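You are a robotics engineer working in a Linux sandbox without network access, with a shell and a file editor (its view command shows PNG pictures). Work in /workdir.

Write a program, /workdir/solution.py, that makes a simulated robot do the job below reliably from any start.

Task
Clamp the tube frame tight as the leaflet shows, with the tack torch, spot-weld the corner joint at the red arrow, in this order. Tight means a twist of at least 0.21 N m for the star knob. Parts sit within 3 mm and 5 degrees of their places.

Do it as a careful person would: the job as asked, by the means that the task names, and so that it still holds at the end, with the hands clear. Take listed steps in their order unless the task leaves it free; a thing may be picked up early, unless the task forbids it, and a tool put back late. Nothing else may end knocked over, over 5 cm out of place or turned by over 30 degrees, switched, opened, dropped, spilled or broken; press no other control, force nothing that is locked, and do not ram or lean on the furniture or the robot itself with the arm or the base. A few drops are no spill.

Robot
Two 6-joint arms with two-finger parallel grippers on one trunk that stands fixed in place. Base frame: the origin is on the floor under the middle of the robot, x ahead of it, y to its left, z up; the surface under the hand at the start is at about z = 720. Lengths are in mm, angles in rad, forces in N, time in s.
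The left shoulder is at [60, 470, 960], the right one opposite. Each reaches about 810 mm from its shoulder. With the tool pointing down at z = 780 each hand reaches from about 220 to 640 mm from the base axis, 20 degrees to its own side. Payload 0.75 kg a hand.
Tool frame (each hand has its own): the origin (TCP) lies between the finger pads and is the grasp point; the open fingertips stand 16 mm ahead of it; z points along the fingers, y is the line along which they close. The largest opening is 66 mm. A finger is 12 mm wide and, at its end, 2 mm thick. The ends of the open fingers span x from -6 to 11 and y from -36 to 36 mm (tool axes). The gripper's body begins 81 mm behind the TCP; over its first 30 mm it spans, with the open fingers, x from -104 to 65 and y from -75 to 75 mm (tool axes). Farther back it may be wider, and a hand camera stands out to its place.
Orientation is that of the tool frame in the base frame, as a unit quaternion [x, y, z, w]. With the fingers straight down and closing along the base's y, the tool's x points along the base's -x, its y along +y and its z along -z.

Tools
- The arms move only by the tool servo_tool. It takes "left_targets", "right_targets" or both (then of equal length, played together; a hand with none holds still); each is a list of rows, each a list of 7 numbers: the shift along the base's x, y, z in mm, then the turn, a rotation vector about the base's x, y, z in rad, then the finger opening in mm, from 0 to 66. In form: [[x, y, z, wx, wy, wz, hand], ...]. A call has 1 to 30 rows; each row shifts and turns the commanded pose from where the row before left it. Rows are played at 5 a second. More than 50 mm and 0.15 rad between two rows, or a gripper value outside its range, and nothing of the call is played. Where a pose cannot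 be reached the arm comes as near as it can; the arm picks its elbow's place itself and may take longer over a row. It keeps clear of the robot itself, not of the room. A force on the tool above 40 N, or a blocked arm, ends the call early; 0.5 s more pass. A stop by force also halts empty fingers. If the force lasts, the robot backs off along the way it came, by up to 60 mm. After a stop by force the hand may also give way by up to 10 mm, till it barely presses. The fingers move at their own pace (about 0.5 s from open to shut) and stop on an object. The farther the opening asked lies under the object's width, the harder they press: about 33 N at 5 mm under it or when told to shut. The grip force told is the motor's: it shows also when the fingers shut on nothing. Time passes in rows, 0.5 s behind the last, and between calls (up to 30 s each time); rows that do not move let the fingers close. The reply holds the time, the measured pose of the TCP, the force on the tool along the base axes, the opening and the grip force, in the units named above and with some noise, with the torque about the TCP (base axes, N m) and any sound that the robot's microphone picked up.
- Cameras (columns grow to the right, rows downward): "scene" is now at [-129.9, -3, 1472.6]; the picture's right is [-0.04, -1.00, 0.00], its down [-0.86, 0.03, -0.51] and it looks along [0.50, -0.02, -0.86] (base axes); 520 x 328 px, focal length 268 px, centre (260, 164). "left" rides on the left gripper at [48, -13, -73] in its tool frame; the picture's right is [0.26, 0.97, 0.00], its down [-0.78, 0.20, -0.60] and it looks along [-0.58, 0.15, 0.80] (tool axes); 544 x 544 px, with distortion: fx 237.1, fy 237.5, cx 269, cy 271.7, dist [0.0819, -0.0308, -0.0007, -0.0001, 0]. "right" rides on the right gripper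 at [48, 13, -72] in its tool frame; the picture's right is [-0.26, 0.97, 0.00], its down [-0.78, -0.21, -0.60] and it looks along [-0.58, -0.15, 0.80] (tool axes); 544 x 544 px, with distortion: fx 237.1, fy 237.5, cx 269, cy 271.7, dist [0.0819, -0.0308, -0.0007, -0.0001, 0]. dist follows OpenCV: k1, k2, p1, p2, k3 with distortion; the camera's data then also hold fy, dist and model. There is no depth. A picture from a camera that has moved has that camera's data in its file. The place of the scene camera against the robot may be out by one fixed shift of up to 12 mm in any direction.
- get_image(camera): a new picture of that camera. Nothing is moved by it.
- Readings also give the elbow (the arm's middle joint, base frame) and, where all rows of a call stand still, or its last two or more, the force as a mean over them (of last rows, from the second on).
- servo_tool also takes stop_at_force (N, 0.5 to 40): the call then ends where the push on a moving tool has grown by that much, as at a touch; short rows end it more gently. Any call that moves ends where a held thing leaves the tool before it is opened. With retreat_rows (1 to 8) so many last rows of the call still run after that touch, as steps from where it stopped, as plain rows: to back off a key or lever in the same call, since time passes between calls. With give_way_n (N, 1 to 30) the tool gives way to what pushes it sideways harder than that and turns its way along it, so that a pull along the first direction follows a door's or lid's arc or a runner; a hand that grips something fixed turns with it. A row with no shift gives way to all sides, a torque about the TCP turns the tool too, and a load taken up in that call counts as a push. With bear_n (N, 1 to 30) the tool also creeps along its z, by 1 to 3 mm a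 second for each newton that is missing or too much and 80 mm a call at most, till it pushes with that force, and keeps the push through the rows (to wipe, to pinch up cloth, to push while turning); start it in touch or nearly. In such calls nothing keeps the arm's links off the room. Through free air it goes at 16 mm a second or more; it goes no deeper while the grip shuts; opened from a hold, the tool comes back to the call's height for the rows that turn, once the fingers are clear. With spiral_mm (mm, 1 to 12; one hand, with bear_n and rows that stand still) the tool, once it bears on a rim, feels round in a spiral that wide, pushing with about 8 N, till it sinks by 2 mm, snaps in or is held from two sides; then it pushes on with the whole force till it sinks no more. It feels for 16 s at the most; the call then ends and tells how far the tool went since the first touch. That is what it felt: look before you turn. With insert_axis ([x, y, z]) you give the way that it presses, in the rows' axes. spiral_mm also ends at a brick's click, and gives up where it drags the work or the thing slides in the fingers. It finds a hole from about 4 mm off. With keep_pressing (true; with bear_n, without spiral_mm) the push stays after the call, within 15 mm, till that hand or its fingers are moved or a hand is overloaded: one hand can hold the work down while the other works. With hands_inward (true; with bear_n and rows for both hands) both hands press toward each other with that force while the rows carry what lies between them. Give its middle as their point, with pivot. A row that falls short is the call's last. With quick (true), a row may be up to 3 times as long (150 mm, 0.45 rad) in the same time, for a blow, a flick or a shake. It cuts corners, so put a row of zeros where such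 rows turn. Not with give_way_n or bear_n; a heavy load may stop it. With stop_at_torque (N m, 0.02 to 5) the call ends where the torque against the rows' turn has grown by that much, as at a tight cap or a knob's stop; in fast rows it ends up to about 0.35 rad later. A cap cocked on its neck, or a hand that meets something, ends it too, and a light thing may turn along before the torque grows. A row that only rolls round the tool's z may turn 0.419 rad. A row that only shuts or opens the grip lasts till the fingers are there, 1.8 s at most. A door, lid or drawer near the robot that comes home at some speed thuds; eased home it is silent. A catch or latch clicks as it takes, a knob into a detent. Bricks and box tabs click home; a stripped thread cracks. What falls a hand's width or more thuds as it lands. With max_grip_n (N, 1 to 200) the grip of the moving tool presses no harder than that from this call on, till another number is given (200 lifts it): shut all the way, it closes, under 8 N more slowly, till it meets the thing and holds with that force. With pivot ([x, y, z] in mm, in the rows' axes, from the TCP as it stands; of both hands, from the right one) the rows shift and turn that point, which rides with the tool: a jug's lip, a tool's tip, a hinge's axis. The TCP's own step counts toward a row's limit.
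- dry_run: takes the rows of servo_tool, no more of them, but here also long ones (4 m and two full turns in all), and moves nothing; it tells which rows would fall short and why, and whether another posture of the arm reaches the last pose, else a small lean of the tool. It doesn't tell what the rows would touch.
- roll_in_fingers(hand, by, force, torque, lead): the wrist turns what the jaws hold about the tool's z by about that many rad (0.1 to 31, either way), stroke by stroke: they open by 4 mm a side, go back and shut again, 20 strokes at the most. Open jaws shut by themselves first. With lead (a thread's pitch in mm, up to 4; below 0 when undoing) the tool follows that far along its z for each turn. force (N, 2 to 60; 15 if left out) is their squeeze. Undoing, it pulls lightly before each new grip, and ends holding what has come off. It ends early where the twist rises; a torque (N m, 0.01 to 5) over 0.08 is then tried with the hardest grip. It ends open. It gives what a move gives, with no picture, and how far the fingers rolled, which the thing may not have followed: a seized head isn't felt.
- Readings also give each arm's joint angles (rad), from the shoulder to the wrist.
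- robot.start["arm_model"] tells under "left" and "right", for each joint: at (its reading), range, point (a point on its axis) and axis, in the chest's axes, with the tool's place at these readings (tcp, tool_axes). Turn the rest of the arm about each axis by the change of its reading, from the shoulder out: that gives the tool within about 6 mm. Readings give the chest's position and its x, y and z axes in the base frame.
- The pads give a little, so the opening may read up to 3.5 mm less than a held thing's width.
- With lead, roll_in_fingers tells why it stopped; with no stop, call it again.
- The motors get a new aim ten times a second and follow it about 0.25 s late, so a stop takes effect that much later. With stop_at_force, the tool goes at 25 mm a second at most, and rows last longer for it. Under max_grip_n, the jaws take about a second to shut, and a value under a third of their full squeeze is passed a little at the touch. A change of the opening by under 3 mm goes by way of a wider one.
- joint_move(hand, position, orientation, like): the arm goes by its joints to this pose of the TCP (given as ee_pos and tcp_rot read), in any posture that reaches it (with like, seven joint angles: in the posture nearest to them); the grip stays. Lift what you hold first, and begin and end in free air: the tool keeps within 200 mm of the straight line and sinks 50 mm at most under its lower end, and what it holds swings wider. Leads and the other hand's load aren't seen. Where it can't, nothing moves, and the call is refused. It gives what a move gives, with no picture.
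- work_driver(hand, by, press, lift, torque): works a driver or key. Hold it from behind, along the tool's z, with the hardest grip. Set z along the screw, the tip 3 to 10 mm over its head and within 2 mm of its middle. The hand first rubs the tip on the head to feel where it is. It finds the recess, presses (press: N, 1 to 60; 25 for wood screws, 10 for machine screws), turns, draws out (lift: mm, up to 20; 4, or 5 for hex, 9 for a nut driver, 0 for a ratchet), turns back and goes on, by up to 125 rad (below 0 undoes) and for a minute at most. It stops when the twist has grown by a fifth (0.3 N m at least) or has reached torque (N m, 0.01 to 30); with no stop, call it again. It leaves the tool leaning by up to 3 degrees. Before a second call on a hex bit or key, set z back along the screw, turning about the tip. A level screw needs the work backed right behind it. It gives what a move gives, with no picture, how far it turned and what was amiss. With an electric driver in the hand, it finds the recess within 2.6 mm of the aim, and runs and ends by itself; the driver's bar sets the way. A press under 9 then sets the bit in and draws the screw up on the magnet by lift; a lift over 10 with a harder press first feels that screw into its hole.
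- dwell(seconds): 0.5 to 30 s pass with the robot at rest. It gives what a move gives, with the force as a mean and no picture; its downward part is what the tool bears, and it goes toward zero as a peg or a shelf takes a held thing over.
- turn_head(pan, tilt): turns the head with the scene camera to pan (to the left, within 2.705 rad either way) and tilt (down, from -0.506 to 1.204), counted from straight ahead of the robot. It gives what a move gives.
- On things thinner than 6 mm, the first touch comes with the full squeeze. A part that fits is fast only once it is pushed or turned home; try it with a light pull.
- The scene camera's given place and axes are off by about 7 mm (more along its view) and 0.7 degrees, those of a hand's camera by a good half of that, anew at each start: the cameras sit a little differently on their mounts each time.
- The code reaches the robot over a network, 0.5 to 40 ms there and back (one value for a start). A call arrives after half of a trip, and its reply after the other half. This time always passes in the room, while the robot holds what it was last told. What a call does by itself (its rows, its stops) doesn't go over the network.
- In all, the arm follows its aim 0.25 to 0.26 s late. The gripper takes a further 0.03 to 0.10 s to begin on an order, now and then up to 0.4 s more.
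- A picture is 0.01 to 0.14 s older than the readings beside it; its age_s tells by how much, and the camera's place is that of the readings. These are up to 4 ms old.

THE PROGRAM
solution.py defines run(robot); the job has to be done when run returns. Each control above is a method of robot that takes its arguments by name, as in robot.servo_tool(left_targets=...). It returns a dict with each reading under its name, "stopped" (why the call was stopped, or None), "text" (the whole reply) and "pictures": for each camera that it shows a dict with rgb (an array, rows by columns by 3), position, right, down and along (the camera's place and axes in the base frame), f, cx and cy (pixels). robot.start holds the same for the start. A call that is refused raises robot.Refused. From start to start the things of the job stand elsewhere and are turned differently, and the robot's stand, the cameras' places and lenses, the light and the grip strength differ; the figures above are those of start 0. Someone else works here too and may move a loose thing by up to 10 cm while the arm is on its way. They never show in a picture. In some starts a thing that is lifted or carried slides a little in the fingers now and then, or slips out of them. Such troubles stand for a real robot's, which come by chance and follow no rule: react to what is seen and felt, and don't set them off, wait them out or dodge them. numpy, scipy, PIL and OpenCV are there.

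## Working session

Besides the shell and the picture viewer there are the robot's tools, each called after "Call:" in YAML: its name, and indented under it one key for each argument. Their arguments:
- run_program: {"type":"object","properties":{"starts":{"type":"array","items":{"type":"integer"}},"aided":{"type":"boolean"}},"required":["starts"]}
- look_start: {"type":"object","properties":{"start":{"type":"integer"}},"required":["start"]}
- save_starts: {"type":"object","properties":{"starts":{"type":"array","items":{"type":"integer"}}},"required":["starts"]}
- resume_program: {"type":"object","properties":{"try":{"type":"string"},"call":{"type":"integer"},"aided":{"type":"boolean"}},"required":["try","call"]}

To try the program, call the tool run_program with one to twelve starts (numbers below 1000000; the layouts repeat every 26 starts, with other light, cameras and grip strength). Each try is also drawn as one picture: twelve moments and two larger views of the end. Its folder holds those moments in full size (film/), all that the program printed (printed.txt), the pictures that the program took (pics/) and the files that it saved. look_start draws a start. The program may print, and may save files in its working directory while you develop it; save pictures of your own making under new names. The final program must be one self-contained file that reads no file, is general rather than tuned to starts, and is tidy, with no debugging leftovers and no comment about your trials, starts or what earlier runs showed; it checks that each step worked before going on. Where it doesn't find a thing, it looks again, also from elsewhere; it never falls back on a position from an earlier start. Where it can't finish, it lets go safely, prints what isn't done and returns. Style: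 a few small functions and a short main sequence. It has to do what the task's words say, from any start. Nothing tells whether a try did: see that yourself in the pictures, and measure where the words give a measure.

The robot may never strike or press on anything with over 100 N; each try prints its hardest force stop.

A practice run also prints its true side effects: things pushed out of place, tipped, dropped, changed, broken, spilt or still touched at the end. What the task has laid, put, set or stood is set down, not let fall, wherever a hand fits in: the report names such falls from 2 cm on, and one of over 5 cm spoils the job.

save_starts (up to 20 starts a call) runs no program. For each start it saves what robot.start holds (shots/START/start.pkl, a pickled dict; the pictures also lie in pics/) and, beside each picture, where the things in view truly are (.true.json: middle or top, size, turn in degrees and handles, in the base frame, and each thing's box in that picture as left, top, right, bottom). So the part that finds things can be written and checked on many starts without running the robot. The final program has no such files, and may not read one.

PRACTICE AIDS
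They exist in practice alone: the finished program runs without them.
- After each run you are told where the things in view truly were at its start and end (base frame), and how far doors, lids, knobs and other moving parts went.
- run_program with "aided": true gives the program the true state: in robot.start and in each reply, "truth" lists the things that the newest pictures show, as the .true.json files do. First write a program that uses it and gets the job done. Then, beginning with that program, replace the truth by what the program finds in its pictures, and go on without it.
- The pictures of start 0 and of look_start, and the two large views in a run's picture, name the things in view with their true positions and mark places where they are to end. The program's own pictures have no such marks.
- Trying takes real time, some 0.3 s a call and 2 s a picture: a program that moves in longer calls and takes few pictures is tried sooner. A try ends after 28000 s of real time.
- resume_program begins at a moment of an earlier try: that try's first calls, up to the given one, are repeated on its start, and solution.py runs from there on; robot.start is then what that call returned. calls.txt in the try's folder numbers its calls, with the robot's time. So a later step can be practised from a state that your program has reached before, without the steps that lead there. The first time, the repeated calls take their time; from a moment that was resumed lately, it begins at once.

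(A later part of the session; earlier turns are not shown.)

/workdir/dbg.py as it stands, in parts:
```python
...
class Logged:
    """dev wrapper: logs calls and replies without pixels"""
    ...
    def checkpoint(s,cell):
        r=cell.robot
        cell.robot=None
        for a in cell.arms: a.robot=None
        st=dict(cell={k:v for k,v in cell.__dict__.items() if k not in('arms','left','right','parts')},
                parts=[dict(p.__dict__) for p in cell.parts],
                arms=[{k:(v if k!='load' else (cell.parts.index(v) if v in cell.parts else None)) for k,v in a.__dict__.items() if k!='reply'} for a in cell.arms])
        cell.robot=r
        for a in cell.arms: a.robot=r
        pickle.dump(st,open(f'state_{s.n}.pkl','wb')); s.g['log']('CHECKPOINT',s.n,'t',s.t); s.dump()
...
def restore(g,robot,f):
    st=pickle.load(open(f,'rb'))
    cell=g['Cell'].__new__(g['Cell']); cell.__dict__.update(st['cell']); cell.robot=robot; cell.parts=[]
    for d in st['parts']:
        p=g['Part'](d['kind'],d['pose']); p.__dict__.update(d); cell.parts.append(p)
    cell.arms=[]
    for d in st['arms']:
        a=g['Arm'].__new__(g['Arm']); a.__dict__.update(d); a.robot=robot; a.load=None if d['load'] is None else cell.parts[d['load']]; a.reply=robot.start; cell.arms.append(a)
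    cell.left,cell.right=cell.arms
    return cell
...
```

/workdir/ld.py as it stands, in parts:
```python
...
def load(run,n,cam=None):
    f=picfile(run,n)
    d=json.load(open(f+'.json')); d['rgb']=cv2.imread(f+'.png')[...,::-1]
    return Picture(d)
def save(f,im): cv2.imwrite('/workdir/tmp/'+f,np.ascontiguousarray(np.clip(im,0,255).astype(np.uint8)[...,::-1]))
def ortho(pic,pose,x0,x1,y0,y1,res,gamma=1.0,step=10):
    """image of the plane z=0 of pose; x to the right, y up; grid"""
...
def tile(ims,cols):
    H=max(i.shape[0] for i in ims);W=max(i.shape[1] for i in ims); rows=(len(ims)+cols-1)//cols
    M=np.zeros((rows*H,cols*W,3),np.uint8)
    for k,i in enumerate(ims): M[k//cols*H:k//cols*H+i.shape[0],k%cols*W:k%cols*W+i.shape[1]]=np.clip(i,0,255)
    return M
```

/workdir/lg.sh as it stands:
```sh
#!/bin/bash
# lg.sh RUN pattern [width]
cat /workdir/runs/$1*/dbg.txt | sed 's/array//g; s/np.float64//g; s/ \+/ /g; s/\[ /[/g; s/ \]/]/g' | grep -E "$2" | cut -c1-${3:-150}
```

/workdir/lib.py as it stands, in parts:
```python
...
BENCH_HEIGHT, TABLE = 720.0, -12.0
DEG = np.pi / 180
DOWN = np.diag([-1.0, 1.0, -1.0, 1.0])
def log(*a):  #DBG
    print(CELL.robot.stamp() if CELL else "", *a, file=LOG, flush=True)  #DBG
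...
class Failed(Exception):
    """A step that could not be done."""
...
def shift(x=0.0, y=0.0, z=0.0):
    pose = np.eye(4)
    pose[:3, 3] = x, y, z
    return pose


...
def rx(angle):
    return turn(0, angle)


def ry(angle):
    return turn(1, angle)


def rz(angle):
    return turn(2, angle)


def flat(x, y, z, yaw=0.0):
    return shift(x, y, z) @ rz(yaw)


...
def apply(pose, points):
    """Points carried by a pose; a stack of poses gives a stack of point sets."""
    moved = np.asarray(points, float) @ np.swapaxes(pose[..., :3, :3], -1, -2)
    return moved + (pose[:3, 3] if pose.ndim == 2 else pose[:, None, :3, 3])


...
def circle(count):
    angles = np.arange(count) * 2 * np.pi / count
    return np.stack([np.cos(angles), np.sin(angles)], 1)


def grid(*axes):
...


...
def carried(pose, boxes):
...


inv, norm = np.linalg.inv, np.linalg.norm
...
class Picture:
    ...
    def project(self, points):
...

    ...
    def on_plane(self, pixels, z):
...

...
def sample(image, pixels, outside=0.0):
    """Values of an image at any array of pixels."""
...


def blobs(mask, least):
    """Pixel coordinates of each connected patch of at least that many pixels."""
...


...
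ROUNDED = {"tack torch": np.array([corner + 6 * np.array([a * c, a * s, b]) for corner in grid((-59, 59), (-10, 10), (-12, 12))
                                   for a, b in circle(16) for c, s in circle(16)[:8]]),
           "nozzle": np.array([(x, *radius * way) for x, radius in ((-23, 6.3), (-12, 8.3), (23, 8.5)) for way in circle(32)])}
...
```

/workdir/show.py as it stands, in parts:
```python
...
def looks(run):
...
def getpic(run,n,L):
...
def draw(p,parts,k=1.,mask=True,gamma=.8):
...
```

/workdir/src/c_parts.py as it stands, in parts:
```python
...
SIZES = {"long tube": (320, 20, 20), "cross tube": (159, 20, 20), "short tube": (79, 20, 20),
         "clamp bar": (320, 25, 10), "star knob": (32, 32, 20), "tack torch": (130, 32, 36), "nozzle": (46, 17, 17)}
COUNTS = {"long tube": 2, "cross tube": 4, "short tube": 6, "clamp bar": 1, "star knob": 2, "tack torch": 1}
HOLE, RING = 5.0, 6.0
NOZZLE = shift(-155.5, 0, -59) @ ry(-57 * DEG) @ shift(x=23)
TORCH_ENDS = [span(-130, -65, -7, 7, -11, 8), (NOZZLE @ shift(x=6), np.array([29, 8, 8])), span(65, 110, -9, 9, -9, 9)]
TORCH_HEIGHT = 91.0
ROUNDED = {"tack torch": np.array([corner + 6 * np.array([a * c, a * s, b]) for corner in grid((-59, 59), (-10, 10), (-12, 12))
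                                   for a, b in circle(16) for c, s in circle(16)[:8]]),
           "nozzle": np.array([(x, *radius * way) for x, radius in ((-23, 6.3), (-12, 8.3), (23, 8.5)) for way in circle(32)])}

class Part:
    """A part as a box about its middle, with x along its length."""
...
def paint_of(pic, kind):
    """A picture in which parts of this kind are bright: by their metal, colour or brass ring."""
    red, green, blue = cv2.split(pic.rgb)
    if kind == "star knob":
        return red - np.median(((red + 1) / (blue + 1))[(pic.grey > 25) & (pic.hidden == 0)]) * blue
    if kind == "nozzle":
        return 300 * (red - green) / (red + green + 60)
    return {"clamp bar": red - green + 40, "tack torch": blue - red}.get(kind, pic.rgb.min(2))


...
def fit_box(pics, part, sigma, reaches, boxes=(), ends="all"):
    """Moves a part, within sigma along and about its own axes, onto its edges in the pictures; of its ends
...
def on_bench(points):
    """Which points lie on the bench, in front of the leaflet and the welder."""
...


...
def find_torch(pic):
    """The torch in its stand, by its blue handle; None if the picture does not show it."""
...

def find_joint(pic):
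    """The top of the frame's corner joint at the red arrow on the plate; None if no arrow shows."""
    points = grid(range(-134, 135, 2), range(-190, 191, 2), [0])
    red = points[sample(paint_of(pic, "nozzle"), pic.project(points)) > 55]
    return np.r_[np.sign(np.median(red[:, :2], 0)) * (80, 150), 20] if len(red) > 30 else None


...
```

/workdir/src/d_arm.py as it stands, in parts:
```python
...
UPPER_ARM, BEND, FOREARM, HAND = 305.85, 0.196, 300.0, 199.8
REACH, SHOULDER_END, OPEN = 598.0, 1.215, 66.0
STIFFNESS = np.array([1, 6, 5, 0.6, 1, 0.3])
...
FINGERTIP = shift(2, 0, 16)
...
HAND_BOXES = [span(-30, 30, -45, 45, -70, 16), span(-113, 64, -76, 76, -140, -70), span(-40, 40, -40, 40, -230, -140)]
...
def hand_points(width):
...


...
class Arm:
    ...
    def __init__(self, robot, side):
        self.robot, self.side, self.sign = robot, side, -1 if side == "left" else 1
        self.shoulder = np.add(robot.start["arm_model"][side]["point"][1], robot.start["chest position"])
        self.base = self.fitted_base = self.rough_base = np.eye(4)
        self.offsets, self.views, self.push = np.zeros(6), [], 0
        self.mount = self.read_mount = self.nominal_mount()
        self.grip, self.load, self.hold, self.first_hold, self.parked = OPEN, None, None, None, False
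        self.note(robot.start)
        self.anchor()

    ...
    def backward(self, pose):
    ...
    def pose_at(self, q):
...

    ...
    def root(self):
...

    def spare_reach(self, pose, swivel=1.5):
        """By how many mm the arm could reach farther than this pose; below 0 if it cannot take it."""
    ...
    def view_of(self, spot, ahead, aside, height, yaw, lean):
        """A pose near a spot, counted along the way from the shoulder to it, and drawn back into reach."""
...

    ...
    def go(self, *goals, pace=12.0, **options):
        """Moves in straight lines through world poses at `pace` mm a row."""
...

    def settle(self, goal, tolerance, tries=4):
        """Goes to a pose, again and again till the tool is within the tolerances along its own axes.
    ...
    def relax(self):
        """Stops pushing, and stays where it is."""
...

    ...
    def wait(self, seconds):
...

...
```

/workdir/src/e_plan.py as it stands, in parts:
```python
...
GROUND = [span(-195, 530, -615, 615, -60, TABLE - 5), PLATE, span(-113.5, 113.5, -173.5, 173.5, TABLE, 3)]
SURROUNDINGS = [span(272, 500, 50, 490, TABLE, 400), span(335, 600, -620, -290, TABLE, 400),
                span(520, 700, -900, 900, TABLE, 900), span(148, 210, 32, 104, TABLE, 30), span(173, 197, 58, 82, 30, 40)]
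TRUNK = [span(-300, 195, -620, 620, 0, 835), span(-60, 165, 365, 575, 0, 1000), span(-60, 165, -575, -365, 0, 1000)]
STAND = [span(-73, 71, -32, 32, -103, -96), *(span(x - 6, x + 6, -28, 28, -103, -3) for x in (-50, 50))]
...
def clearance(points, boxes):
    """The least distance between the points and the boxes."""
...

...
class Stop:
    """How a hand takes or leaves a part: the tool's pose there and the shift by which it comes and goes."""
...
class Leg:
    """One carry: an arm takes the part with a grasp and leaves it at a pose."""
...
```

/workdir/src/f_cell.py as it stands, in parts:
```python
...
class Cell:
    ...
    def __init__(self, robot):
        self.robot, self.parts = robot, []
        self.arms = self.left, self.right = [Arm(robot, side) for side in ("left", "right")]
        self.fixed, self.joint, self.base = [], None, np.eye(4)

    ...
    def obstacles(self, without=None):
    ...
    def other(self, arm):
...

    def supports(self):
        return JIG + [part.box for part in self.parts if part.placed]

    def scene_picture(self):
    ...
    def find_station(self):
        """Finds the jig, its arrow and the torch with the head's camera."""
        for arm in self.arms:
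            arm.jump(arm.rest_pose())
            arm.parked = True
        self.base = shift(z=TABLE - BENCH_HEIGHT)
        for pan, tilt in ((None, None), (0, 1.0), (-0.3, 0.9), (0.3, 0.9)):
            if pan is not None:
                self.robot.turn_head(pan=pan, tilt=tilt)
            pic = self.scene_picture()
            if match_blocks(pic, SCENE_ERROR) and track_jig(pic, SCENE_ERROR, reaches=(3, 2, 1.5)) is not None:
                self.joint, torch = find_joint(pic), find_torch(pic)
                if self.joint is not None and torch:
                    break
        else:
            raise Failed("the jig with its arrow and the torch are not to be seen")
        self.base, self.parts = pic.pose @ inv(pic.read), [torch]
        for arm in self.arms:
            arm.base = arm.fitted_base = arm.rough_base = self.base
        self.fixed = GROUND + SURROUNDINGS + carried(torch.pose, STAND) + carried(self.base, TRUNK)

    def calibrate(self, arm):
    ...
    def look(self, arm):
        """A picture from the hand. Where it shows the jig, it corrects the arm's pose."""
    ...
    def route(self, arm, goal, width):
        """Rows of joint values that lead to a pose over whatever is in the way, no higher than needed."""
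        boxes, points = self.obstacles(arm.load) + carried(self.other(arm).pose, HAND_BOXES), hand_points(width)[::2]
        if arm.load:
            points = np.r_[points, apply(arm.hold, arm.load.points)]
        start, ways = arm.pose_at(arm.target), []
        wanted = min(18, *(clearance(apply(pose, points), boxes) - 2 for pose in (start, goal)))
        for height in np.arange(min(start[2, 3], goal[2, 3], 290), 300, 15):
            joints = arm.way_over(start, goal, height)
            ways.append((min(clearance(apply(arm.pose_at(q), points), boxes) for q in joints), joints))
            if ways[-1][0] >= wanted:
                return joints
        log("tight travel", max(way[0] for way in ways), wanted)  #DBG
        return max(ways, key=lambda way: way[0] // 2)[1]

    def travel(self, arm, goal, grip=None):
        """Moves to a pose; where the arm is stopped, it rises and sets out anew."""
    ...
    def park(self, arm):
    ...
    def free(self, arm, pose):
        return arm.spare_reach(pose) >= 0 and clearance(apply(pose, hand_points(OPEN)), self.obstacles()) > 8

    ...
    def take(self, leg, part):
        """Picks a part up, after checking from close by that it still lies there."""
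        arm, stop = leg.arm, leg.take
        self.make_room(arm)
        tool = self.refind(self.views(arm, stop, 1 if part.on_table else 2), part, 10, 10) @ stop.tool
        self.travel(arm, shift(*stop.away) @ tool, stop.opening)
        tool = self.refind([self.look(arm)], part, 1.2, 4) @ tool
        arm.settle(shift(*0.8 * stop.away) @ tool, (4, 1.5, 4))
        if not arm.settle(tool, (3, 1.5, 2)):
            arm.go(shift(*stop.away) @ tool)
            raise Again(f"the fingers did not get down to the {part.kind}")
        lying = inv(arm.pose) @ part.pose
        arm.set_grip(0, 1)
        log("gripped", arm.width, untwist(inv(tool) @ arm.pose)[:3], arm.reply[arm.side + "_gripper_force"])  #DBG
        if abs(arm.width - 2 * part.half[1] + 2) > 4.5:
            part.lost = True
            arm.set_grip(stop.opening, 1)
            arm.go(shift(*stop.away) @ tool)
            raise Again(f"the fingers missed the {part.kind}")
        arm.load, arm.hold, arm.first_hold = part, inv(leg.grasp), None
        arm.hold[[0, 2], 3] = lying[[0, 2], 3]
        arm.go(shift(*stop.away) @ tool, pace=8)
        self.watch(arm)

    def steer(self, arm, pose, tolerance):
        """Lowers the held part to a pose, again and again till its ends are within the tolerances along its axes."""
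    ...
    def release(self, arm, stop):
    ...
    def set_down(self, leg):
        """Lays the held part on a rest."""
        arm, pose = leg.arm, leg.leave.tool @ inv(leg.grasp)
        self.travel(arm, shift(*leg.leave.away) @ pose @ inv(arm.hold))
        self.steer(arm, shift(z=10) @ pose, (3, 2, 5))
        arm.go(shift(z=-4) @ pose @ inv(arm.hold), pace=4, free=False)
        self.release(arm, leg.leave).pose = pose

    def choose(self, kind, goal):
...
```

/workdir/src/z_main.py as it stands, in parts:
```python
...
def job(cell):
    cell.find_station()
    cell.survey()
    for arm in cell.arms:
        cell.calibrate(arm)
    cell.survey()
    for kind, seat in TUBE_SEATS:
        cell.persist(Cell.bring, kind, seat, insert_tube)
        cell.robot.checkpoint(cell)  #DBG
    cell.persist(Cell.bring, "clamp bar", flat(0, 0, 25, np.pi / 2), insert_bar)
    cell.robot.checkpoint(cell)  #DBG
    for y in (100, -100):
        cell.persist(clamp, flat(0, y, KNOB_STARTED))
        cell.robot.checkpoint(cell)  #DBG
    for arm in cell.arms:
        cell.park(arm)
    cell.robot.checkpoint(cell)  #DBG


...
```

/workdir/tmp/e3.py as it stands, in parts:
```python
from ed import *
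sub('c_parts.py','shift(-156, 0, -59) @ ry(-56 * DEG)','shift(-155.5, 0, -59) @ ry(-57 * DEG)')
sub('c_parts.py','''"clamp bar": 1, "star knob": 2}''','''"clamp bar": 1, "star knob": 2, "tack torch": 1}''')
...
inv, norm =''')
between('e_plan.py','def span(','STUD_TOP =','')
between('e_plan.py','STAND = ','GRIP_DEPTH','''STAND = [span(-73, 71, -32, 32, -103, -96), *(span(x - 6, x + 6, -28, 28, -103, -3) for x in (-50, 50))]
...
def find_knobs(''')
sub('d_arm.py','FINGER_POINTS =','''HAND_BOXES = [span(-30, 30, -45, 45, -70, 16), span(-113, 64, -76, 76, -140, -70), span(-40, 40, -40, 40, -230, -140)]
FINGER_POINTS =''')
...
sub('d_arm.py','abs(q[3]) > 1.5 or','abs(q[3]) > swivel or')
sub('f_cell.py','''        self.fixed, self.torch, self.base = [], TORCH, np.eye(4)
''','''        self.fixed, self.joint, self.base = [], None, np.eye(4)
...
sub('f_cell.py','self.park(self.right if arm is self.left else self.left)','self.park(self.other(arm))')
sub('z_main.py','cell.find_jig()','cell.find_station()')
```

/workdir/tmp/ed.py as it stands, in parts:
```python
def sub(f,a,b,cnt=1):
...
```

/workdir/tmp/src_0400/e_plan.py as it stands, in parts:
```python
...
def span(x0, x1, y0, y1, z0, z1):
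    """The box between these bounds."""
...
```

View /workdir/tmp/a.png

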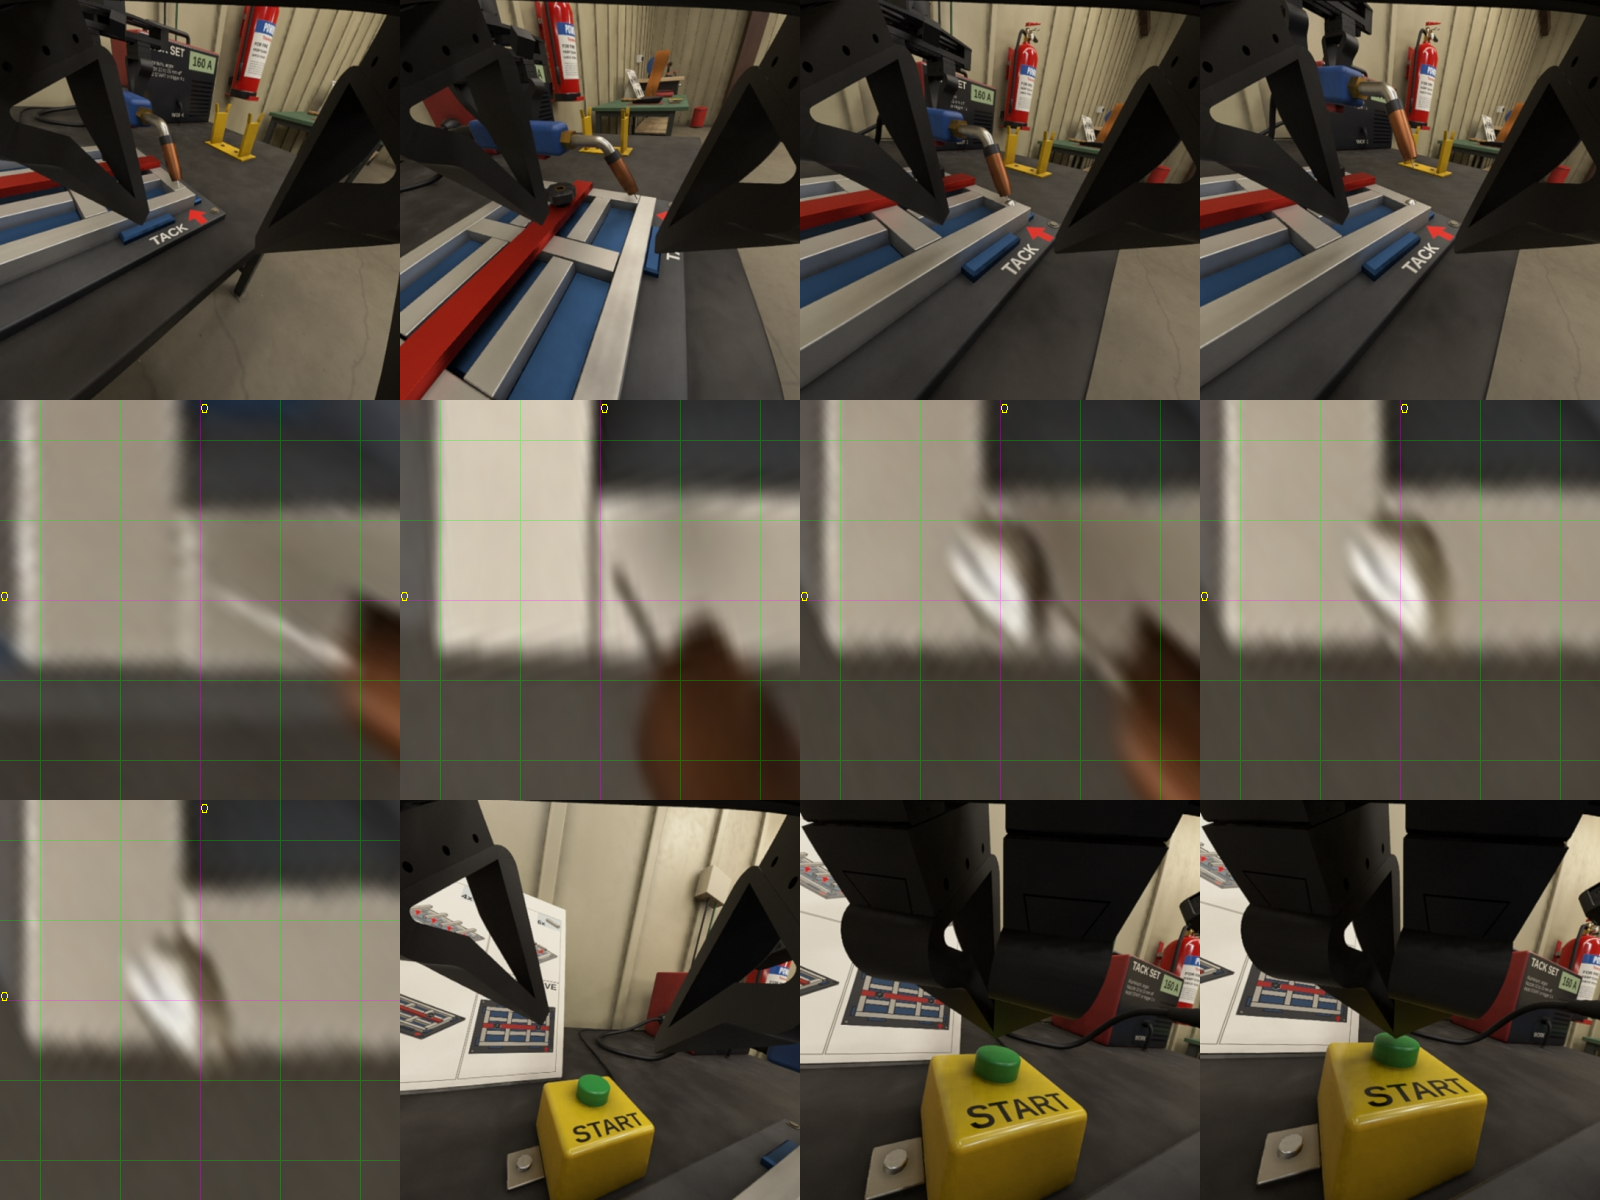

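```bash
cd /workdir; cp -r src tmp/src_0430; cat > src/i_torch.py <<'E'


# ---------------------------------------------------------------- the weld

TORCH_GRASP = shift(z=-13) @ DOWN @ inv(FINGERTIP)
STAND_OFF, TORCH_PITCH, SLACK_YAW = 12.5, 20 * DEG, 30 * DEG
MOUTH, TRIGGER = NOZZLE @ shift(x=-23), shift(-18, 6, -26)


def aimed(cell, yaw):
    """The torch's pose with its nozzle at the stand-off from the joint."""
    return flat(*cell.joint, yaw) @ ry(-TORCH_PITCH) @ shift(*-apply(MOUTH, (-STAND_OFF, 0, 0)))


def plan_tack(cell):
    """How to fire the torch: by START, or by the trigger where START is too far. Gives the torch's yaw,
    the part to be pressed, the left tool's pose in that part's frame, and 1 for a push down or -1 for one up."""
    left, button = cell.left, cell.button
    for lean in range(20, 56, 5) if button else ():
        heading = np.arctan2(*(button.pose[:2, 3] - left.root[:2])[::-1])
        touch = flat(0, 0, button.half[2], heading) @ ry(-lean * DEG) @ DOWN @ inv(FINGERTIP) @ shift(x=-4)
        if min(left.spare_reach(button.pose @ shift(z=z) @ touch) for z in (-5, 25)) > 6:
            return 0.0, button, touch, 1
    for yaw in np.arange(26, 57) * DEG:
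        pokes = [TRIGGER @ rz(slant * DEG) @ rx(100 * DEG) @ rz(np.pi) @ inv(FINGERTIP) @ shift(z=5) for slant in range(-30, 11, 5)]
        spare, index = max((left.spare_reach(aimed(cell, yaw) @ poke, SWIVEL), i) for i, poke in enumerate(pokes))
        if spare > 50 * (1 - yaw):
            return yaw, cell.right.load, pokes[index], -1
    raise Failed("neither START nor the trigger is within reach")


def seen_off(pic, part, sigma, spot=(0, 0, 0)):
    """By how much a picture shows a spot on a part off where it is taken to be; None if it does not show it."""
    seen = Part(part.kind, part.pose)
    score = fit_box([pic], seen, np.array(sigma), (16, 7, 3, 1.5))
    log("seen", part.kind, round(float(score), 2), getattr(seen, "info", None), apply(seen.pose, spot) - apply(part.pose, spot))  #DBG
    return apply(seen.pose, spot) - apply(part.pose, spot) if score > 0.5 else None


def joint_views(cell):
    """Pictures of the joint from the left hand, each from elsewhere."""
    for aside, height, yaw, lean in ((0, 70, 0, 30), (40, 90, -15, 25), (-40, 90, 10, 25)):
        poses = [cell.left.view_of(cell.joint[:2], ahead, aside, height, yaw, lean) for ahead in range(-100, -300, -20)]
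        for pose in [pose for pose in poses if cell.free(cell.left, pose)][:1]:
            cell.travel(cell.left, pose, OPEN)
            yield cell.look(cell.left)


def nozzle_offset(cell):
    """By how much the nozzle's mouth truly lies off where the right arm takes it to be."""
    nozzle = Part("nozzle", cell.right.load.pose @ NOZZLE)
    for pic in joint_views(cell):
        offset = seen_off(pic, nozzle, (5, 2, 3, 1e-5, 0.02, 0.01), (-23, 0, 0))
        if offset is not None:
            return offset
    raise Failed("the nozzle is not to be seen")


def has_bead(pic, joint):
    """Whether a shiny bead shows on the joint; bare tubes look the same all along their seam."""
    patch = sample(pic.grey, pic.project(grid(range(-9, 10), range(-7, 6), [1]) + joint)).reshape(19, -1)
    log("bead", np.std(patch - np.median(patch, 1, keepdims=True)) / patch.mean())  #DBG
    return np.std(patch - np.median(patch, 1, keepdims=True)) > 0.05 * patch.mean()


def hold_still(arm, pose):
    """Brings the torch's mouth to where it lies in this pose, and keeps it there."""
    for attempt in range(10):
        arm.go(shift(z=7) @ pose @ inv(arm.hold), pose @ inv(arm.hold))
        miss = ((arm.load.pose - pose) @ MOUTH)[:3, 3]
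        log("aim", miss)  #DBG
        if (abs(miss) < np.array([1.5, 1.5, 0.7]) * (1 + attempt / 9)).all():
            arm.relax()
            return True
    return False


def press(arm, touch, way):
    """Pushes on a key, harder and harder till it clicks, and holds it. Gives whether it clicked."""
    clicked = False
    for arm.push in way * np.arange(5, 45, 5):
        arm.go(touch, pace=4, free=False)
        log("push", arm.push, (arm.pose - touch)[:3, 3], arm.reply["text"].count("click"), arm.robot.torch())  #DBG
        if clicked:
            break
        clicked = "click" in arm.reply["text"]
    arm.wait(0.5)
    arm.push = 0
    arm.go(shift(z=9 * way) @ touch, free=False)
    return clicked


def fire(cell):
    """Aims the held torch at the joint and presses its key with the left hand."""
    left, right = cell.arms
    yaw, key, touch, way = plan_tack(cell)
    log("TACK", yaw / DEG, key.kind)  #DBG
    aside = shift(z=30) @ aimed(cell, min(yaw, SLACK_YAW))
    cell.travel(right, aside @ inv(right.hold))
    cell.steer(right, shift(z=12) @ aimed(cell, yaw), (2.5, 2.5, 2.5))
    goal = shift(*-nozzle_offset(cell)) @ aimed(cell, yaw)
    touch = (key.pose if key is cell.button else goal) @ touch
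    away = shift(z=9 * way) @ shift(*-35 * touch[:3, 2])
    cell.travel(left, away @ touch, 0)
    offset = seen_off(cell.look(left), key, (4, 4, 3, 1e-5, 1e-5, 1e-5))
    if offset is not None:
        touch = shift(*offset) @ touch
        if left.settle(shift(z=9 * way) @ touch, (2.5, 2.5, 2.5)) and hold_still(right, goal):
            press(left, touch, way)
    left.go(away @ touch)
    right.go(aside @ inv(right.hold))


def weld(cell):
    """Takes the torch, tacks the joint till a bead shows, and puts the torch back in its stand."""
    torch = cell.find_torch()
    cell.right.base = cell.right.fitted_base
    stop = Stop(0, torch.pose @ TORCH_GRASP, np.array([0, 0, 45.0]), 50)
    cell.take(Leg(cell.right, TORCH_GRASP, stop, None, 0), torch)
    for _ in range(3):
        fire(cell)
        if any(has_bead(pic, cell.joint) for pic in joint_views(cell)):
            break
    else:
        raise Failed("no bead shows on the joint")
    cell.park(cell.left)
    cell.put_back(cell.right)
E
cd tmp; python3 - <<'E'
from ed import *
sub('c_parts.py','''"clamp bar": (320, 25, 10), "star knob": (32, 32, 20), "tack torch": (130, 32, 36), "nozzle": (46, 17, 17)}''','''"clamp bar": (320, 25, 10), "star knob": (32, 32, 20),
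         "tack torch": (130, 32, 36), "nozzle": (46, 17, 17), "start button": (18, 18, 9)}''')
sub('c_parts.py','TORCH_HEIGHT = 91.0','TORCH_HEIGHT, BUTTON_HEIGHT = 91.0, 34.5')
sub('c_parts.py','''for way in circle(32)])}''','''for way in circle(32)]),
           "start button": np.array([(*radius * way, z) for z, radius in ((-4.5, 9), (3, 9), (4.5, 7.5)) for way in circle(32)])}''')
sub('c_parts.py','''"tack torch": blue - red}''','''"tack torch": blue - red, "start button": green - red}''')
sub('c_parts.py','''def find_joint(pic):''','''def find_button(pic):
    """The green START button; None if the picture does not show it."""
    red, green, blue = cv2.split(pic.rgb)
    for patch in blobs(green > 1.15 * np.maximum(red, blue) + 8, 5):
        centre = pic.on_plane(patch, BUTTON_HEIGHT).mean(0)
        if on_bench(centre):
            return Part("start button", shift(*centre))


def find_joint(pic):''')
sub('d_arm.py','REACH, SHOULDER_END, OPEN = 598.0, 1.215, 66.0','REACH, SHOULDER_END, SWIVEL, OPEN = 598.0, 1.215, 2.7, 66.0')
sub('d_arm.py','''self.grip, self.load, self.hold, self.first_hold, self.parked = OPEN, None, None, None, False''','''self.grip, self.parked = OPEN, False
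        self.load = self.hold = self.first_hold = self.way_back = None''')
sub('e_plan.py',''', span(148, 210, 32, 104, TABLE, 30), span(173, 197, 58, 82, 30, 40)]''',''']
BUTTON_BOX = [span(-37, 25, -38, 34, -47, -4.5), span(-12, 12, -12, 12, -4.5, 5.5)]''')
sub('f_cell.py','self.fixed, self.joint, self.base = [], None, np.eye(4)','self.fixed, self.joint, self.button, self.base = [], None, None, np.eye(4)')
sub('f_cell.py','''    def supports(self):''','''    def in_way_of(self, arm):
        return self.obstacles(arm.load) + carried(self.other(arm).pose, HAND_BOXES)

    def supports(self):''')
sub('f_cell.py','self.obstacles(arm.load) + carried(self.other(arm).pose, HAND_BOXES), hand_points','self.in_way_of(arm), hand_points')
sub('f_cell.py','clearance(apply(pose, hand_points(OPEN)), self.obstacles()) > 8','clearance(apply(pose, hand_points(OPEN)), self.in_way_of(arm)) > 8')
sub('f_cell.py','''Finds the jig, its arrow and the torch with the head's camera.''','''Finds the jig, its arrow, the torch and START with the head's camera.''')
sub('f_cell.py','''self.joint, torch = find_joint(pic), find_torch(pic)
                if self.joint is not None and torch:''','''self.joint, torch, self.button = find_joint(pic), find_torch(pic), find_button(pic)
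                if self.joint is not None and torch and self.button:''')
sub('f_cell.py','the jig with its arrow and the torch are not to be seen','the jig with its arrow, the torch and START are not all to be seen')
sub('f_cell.py','''        self.fixed = GROUND + SURROUNDINGS + carried(torch.pose, STAND) + carried(self.base, TRUNK)
''','''        self.fixed = (GROUND + SURROUNDINGS + carried(self.base, TRUNK)
                      + carried(torch.pose, STAND) + carried(self.button.pose, BUTTON_BOX))
''')
sub('f_cell.py','''        arm.hold[[0, 2], 3] = lying[[0, 2], 3]
''','''        arm.hold[[0, 2], 3] = lying[[0, 2], 3]
        arm.way_back = arm.base, Leg(arm, leg.grasp, None, Stop(0, tool, stop.away, stop.opening), 0)
''')
sub('f_cell.py','''        self.steer(arm, shift(z=10) @ pose, (3, 2, 5))
        arm.go(shift(z=-4) @ pose @ inv(arm.hold), pace=4, free=False)
        self.release(arm, leg.leave).pose = pose
''','''        self.steer(arm, shift(z=leg.leave.away[2] / 2) @ pose, (3, 2, 5))
        arm.go(shift(z=-4) @ pose @ inv(arm.hold), pace=4, free=False)
        self.release(arm, leg.leave).pose = pose

    def put_back(self, arm):
        """Lays the held part where it was taken from."""
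        arm.base, leg = arm.way_back
        self.set_down(leg)
''')
sub('i_torch.py','''    torch = cell.find_torch()
''','''    torch = next(part for part in cell.parts if part.kind == "tack torch")
''')
sub('i_torch.py','for lean in range(20, 56, 5) if button else ():','for lean in range(20, 56, 5):')
sub('z_main.py','''    for arm in cell.arms:
        cell.park(arm)
''','''    weld(cell)
    for arm in cell.arms:
        cell.park(arm)
''')
E
cd ..; cat >> dbg.py <<'E'
def _torch(s):
    t=s.log[-1][3].get('truth')
    if not t: return ''
    g=s.g; b=g['CELL'].base; o=np.linalg.inv(b)[:3,3]
    J=np.array([round((o[0]-15)/50)*50+15,round((o[1]-40)/50)*50+40,732])
    R=g['CELL'].right; q=R.backward(_read(s.log[-1][3],'right')); out=[(R.pose_at(q)@R.hold@g['MOUTH'])[:3,3]] if R.load else []
    return out+[(x['yaw'],x['tilt'],np.array(x['handles'][0])-J) for x in t if x['name']=='tack torch']
def _read(rep,side):
    from scipy.spatial.transform import Rotation
    P=np.eye(4); P[:3,3]=rep[side+'_ee_pos']; P[:3,:3]=Rotation.from_quat(rep[side+'_tcp_rot']).as_matrix(); return P
Logged.torch=_torch
E
python3 - <<'E'
import re
s=open('/workdir/dbg.py').read()
s=s.replace("arms=[{k:(v if k!='load' else (cell.parts.index(v) if v in cell.parts else None)) for k,v in a.__dict__.items() if k!='reply'} for a in cell.arms])","arms=[{k:(v if k!='load' else (cell.parts.index(v) if v in cell.parts else None)) for k,v in a.__dict__.items() if k not in('reply','way_back')} for a in cell.arms])")
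s=s.replace("st=dict(cell={k:v for k,v in cell.__dict__.items() if k not in('arms','left','right','parts')},","st=dict(cell={k:v for k,v in cell.__dict__.items() if k not in('arms','left','right','parts','button')},button=getattr(cell,'button',None) and cell.button.pose,")
s=s.replace("    cell.arms=[]\n    for d in st['arms']:","    cell.button=g['Part']('start button',st['button']) if st.get('button') is not None else None\n    cell.arms=[]\n    for d in st['arms']:")
open('/workdir/dbg.py','w').write(s)
E
cat > exp/w0.py <<'E'
def prepare(cell):
    for a in cell.arms: cell.park(a)
    pic=cell.scene_picture(); torch=find_torch(pic); cell.joint=np.array([-80,-150,20.]); cell.button=find_button(pic); log('button',cell.button.pose[:3,3],torch.pose[:3,3])
    cell.parts.append(torch)
    cell.fixed = (GROUND + SURROUNDINGS + carried(cell.base, TRUNK) + carried(torch.pose, STAND) + carried(cell.button.pose, BUTTON_BOX))
E
cat > exp/w1.py <<'E'
RESUME='/workdir/runs/024_start0/state_831.pkl'
def resumed(cell):
    prepare(cell); weld(cell); log(cell.robot.torch()); cell.park(cell.right)
E
python3 build.py exp/w0.py exp/w1.py
```

```text
1653 lines
```

Call:
resume_program:
  try: "024_start0"
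  call: 831
  aided: true

```text
start 0: the program ran to its end; ended at 1466 s after 34 calls; force stops 0; side effects: none; picture: runs/030_start0/film.png
truly, at the start (base frame, mm): long tube middle [479.0, 152.0, 730.0], turned 0.0 degrees; long tube middle [469.0, 204.0, 730.0], turned 4.0 degrees; cross tube middle [406.0, 263.0, 730.0], turned 4.0 degrees; cross tube middle [585.0, 275.0, 730.0], turned 0.0 degrees; cross tube middle [447.0, 366.0, 730.0], turned 3.0 degrees; cross tube middle [662.0, 390.0, 730.0], turned 83.0 degrees; short tube middle [334.0, -269.0, 730.0], turned 1.0 degrees; short tube middle [342.0, -353.0, 730.0], turned 107.0 degrees; short tube middle [473.0, -289.0, 730.0], turned 14.0 degrees; short tube middle [440.0, -355.0, 730.0], turned 2.0 degrees; short tube middle [663.0, -250.0, 730.0], turned 25.0 degrees; short tube middle [603.0, -348.0, 730.0], turned -128.0 degrees; clamp bar middle [435.0, 453.0, 725.0], turned 15.0 degrees; star knob middle [410.0, -424.0, 730.0], turned -166.0 degrees; star knob middle [384.0, -504.0, 730.0], turned 120.0 degrees; tack torch middle [497.0, -480.0, 800.0], turned 180.0 degrees
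truly, at the end (base frame, mm): long tube middle [375.0, -60.0, 742.0], turned 90.0 degrees; long tube middle [555.0, -60.0, 742.0], turned -90.0 degrees; cross tube middle [464.0, -210.0, 742.0], turned -180.0 degrees; cross tube middle [465.0, 90.0, 742.0], turned 0.0 degrees; cross tube middle [465.0, -110.0, 742.0], turned -180.0 degrees; cross tube middle [466.0, -10.0, 742.0], turned 0.0 degrees; short tube middle [430.0, 41.0, 742.0], turned 90.0 degrees; short tube middle [430.0, -59.0, 742.0], turned 90.0 degrees; short tube middle [500.0, 41.0, 742.0], turned -90.0 degrees; short tube middle [430.0, -161.0, 742.0], turned 90.0 degrees; short tube middle [500.0, -161.0, 742.0], turned 90.0 degrees; short tube middle [500.0, -61.0, 742.0], turned -90.0 degrees; clamp bar middle [465.0, -59.0, 757.0], turned 90.0 degrees; star knob middle [465.0, 40.0, 772.0], turned -118.0 degrees; star knob middle [465.0, -160.0, 772.0], turned 129.0 degrees; tack torch middle [498.0, -481.0, 800.0], turned 180.0 degrees
real 43 s
```

```bash
cd /workdir; ./lg.sh 030 . 260
```

```text
[1 1409s] button [189.46 69.75 34.5] [61.8 -420.11 91.]
[5 1413s] refind tack torch 0.74 (271, 259, 99, 52) [-2.95 -0.32 -0.39 0. -0.69 0.61] T-err [26.84 -0.4 22.61] yaw 0.1 tilt 0/0.7
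[7 1415s] refind tack torch 0.66 (124, 123, 36, 17) [-0.86 0.31 0. 0. -0. 0.06] T-err [25.98 -0.09 22.6] yaw 0.2 tilt 0/0.7
[10 1418s] gripped 31.5 [0. -0.49 1.41] 33.2
[12 1421s] watch 0.91 (92, 84, 23, 18) [-0.59 0.86 0.34 0.04 0.06 0.17] T-err [25.29 0.14 21.93] yaw 0.3 tilt 1/0.3
[12 1421s] TACK 0.0 start button
[15 1425s] watch 0.91 (77, 72, 23, 15) [0.07 -0.02 0.38 0.01 -0.02 0.] T-err [16.71 0.67 29.28] yaw 0.1 tilt 19/19.8
[15 1425s] steer [-2.18 0.8 0.47 -2.18 0.93 -0.06]
[18 1433s] seen nozzle 1.0 (44, 44, 10, 10) [0.25 0.19 0.26]
[20 1438s] seen start button 0.1 (10, 1, 27, 12) [1.18 2.64 1.45]
[24 1446s] bead 0.16494066
[28 1456s] watch 1.0 (77, 77, 22, 16) [0.01 -0.01 0.32 0.01 -0.08 0.01] T-err [25.25 0.58 22.54] yaw 0.4 tilt 1/0.7
[28 1456s] steer [2.23 -4.71 1.6 2.23 -4.2 1.23]
[29 1458s] steer [0.93 -1.44 -0.79 0.93 -2.14 -0.52]
[33 1464s] [(180.0, 0, ([61., -421., 91.]))]
```

```bash
cd /workdir; cat > tmp/u3.py <<'E'
import sys; sys.path.insert(0,'/workdir')
from show import *
ims=[]
run='/workdir/runs/030_start0'; log,L=looks(run); print(sorted(L))
for n in (18,20,24):
    p=getpic(run,n,L); ims.append(draw(p,[('start button',shift(189.5,69.75,34.5))] if n==20 else [],1.))
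p=getpic(run,20,L); u,v=p.project(np.array([187,70,36.]))
im=draw(p,[('start button',shift(189.5,69.75,34.5))],4.)[::-1,::-1]; ims.append(im[int(v*4)-272:int(v*4)+272,int(u*4)-272:int(u*4)+272][::-1,::-1])
for n in (18,24):
    p=getpic(run,n,L); ims.append(ortho(p,shift(-80,-150,21),-25,25,-25,25,.1))
save('a.png',tile(ims,3))
E
python3 tmp/u3.py
```

```text
[3, 5, 7, 12, 15, 18, 20, 24, 28]
```

View /workdir/tmp/a.png

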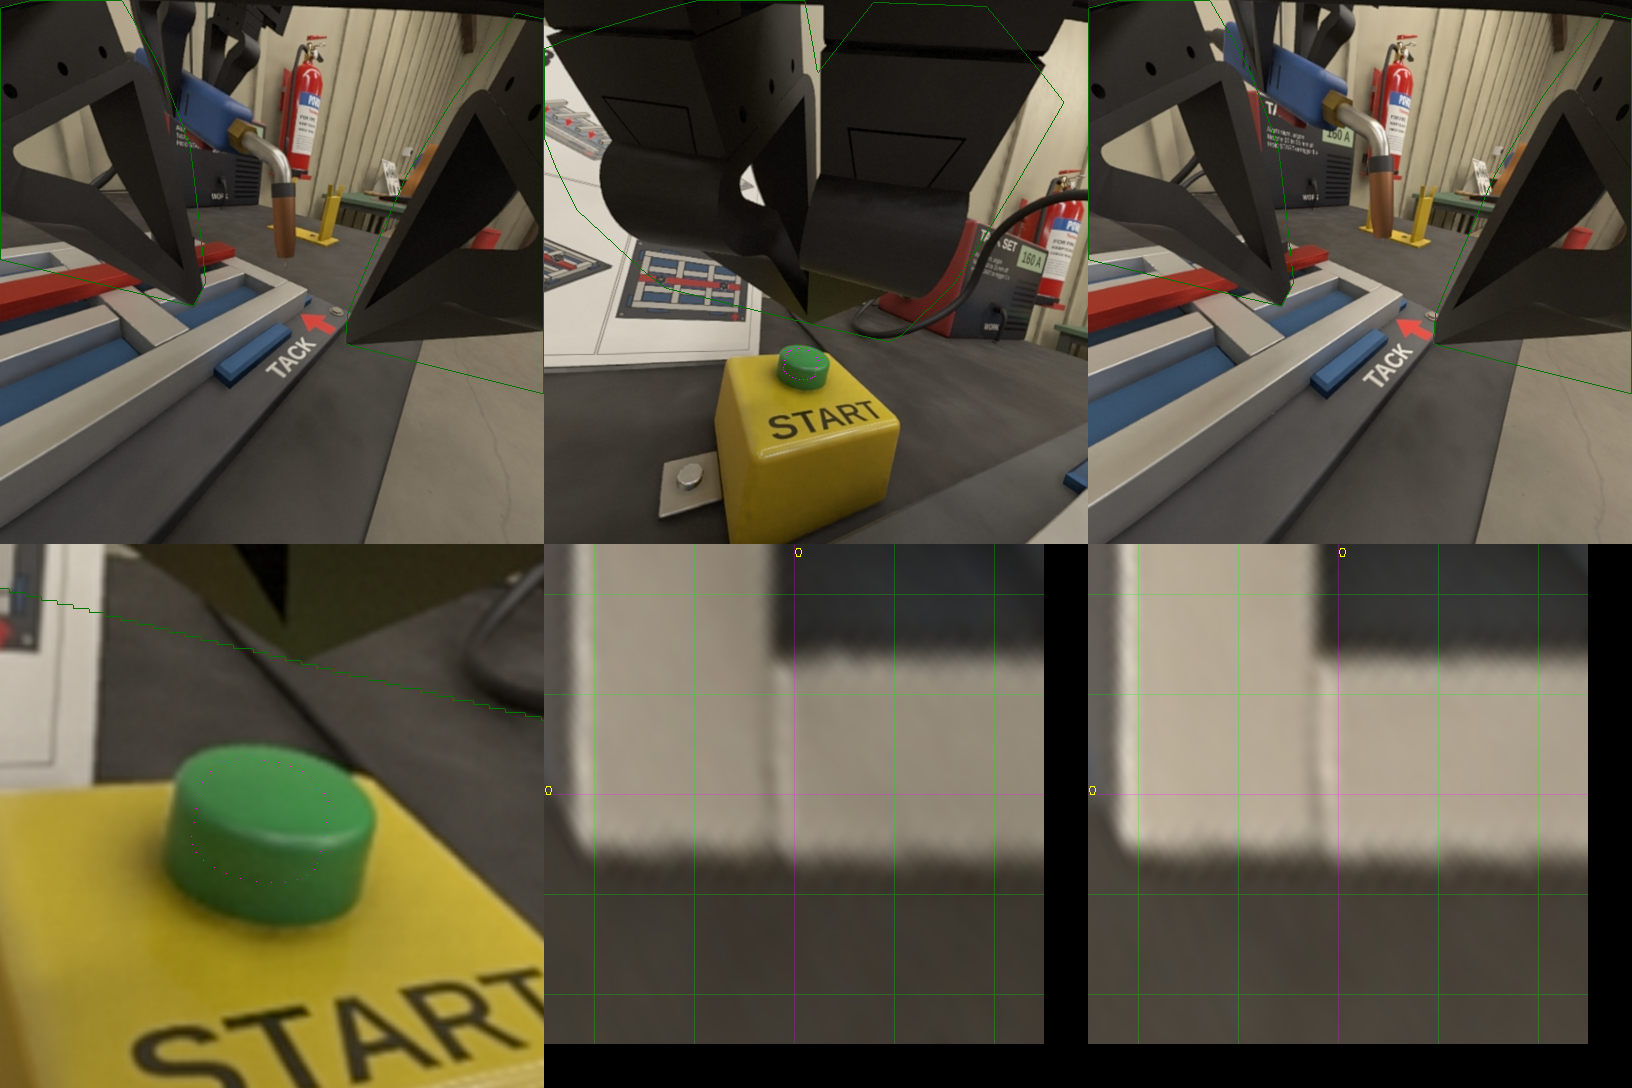

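```bash
cd /workdir; cat > tmp/u4.py <<'E'
import sys; sys.path.insert(0,'/workdir')
from show import *
import lib
for run,ns in (('030_start0',(18,24)),('025_start0',(27,29,31,49,51)),('026_start0',(26,))):
    run='/workdir/runs/'+run; log,L=looks(run)
    for n in ns:
        p=getpic(run,n,L); parts=[Part(k,P) for k,P in L[n]['parts'] if k!='tack torch']
        out=[]
        for kind,P in (('cross tube',flat(0,-150,10)),('long tube',flat(-90,0,10,np.pi/2))):
            t=Part(kind,P); cov=[q.box for q in parts if norm(q.pose[:3,3]-P[:3,3])>5]
            s=fit_box([p],t,np.array([1,2,2,1e-5,1e-5,1e-5]),(8,4,2,1.5),cov,'none'); out+=[round(s,2),t.info,t.pose[:3,3]-P[:3,3]]
        print(n,L[n]['info'],p.pose[:3,3],*out)
# button: triangulate
run='/workdir/runs/025_start0'; log,L=looks(run); ps=[getpic(run,n,L) for n in (33,35)]
run='/workdir/runs/030_start0'; log,L=looks(run); ps.append(getpic(run,20,L))
for r,h in itertools.product((9,10,11,12),(8,9,10,11,12)):
    lib.ROUNDED['start button']=np.array([(*radius * way, z) for z, radius in ((-h/2, r), (h/2-1.5, r), (h/2, r-1.5)) for way in circle(32)])
    o=[]
    for pp in (ps[:2],ps[2:]):
        b=Part('start button',shift(187,70,34.5)); s=fit_box(pp,b,np.array([10,10,10,1e-5,1e-5,1e-5]),(16,7,3,1.5,1.5)); o+=[round(s,2),b.pose[:3,3]]
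    print(r,h,*o)
E
python3 tmp/u4.py
```

```text
18 (63, 39, np.float64(0.56), 0.1) [-176.46    5.65  109.96] 0.79 (53, 42, 0, 0) [ 0.    0.49 -0.82] 0.83 (175, 145, 0, 0) [ 0.78  0.   -1.95]
24 (65, 38, np.float64(0.55), 0.16) [-169.97    4.66  111.32] 0.73 (60, 44, 0, 0) [ 0.    0.49 -0.84] 0.84 (176, 149, 0, 0) [ 0.96  0.   -2.38]
27 None [-237.01  -24.84  144.67] 0.65 (49, 32, 0, 0) [-0.    0.22 -0.23] 0.79 (145, 114, 0, 0) [-0.27 -0.   -0.97]
29 (70, 56, np.float64(0.77), 0.09) [-104.52   41.22  141.7 ] 0.66 (65, 43, 0, 0) [ 0.    0.42 -0.6 ] 0.84 (123, 121, 0, 0) [-0.13  0.   -2.84]
31 (63, 40, np.float64(0.59), 0.09) [-170.65    7.46  102.72] 0.79 (56, 44, 0, 0) [ 0.    0.36 -0.63] 0.84 (178, 149, 0, 0) [ 0.8   0.   -1.87]
49 (60, 41, np.float64(0.65), 0.07) [-171.57    3.82  101.69] 0.74 (53, 39, 0, 0) [-0.    0.38 -0.61] 0.84 (173, 145, 0, 0) [ 0.77  0.   -1.8 ]
51 (60, 43, np.float64(0.65), 0.15) [-171.4     3.85  100.87] 0.8 (54, 43, 0, 0) [-0.    0.43 -0.81] 0.84 (173, 147, 0, 0) [ 1.    0.   -2.01]
26 (62, 40, np.float64(0.56), 0.1) [-168.34    4.74  101.29] 0.73 (56, 41, 0, 0) [-0.    0.4  -0.74] 0.84 (175, 149, 0, 0) [ 0.99  0.   -2.09]
9 8 0.32 [167.62  78.55  43.41] 0.55 [176.87  71.7   41.39]
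9 9 0.32 [170.03  76.64  41.83] 0.52 [175.33  72.73  41.61]
9 10 0.37 [172.37  74.77  40.26] 0.6 [162.21  82.27  47.78]
9 11 0.42 [172.81  74.46  39.49] 0.6 [166.79  79.01  45.02]
9 12 0.52 [175.41  72.58  37.93] 0.6 [171.54  75.65  42.19]
10 8 0.32 [169.27  78.55  42.71] 0.57 [173.05  75.55  43.35]
10 9 0.32 [171.46  76.78  41.23] 1.0 [158.98  85.83  49.98]
10 10 0.32 [173.53  75.11  39.79] 1.0 [162.38  83.65  47.99]
10 11 0.41 [175.26  73.74  38.43] 0.73 [167.2   80.19  45.06]
10 12 0.59 [178.66  71.11  36.52] 0.64 [173.95  75.11  41.06]
11 8 0.48 [170.81  78.75  42.11] 0.93 [163.26  83.49  47.87]
11 9 0.46 [171.13  78.43  41.37] 1.0 [165.07  82.33  46.61]
11 10 0.57 [171.03  78.53  40.96] 1.0 [167.45  80.85  45.24]
11 11 0.4 [176.14  74.51  38.18] 1.0 [170.55  79.04  43.45]
11 12 0.67 [180.49  71.06  35.81] 0.78 [174.32  76.62  41.23]
12 8 0.56 [174.51  76.74  40.26] 0.71 [171.3   78.83  43.81]
12 9 0.56 [176.54  75.43  39.16] 1.0 [170.9   79.04  43.46]
12 10 0.64 [176.41  75.48  38.42] 1.0 [173.44  77.39  41.91]
12 11 0.62 [178.5   74.08  37.32] 1.0 [175.8   75.99  40.56]
12 12 0.61 [181.25  72.19  36.04] 1.0 [178.64  74.31  38.93]
```

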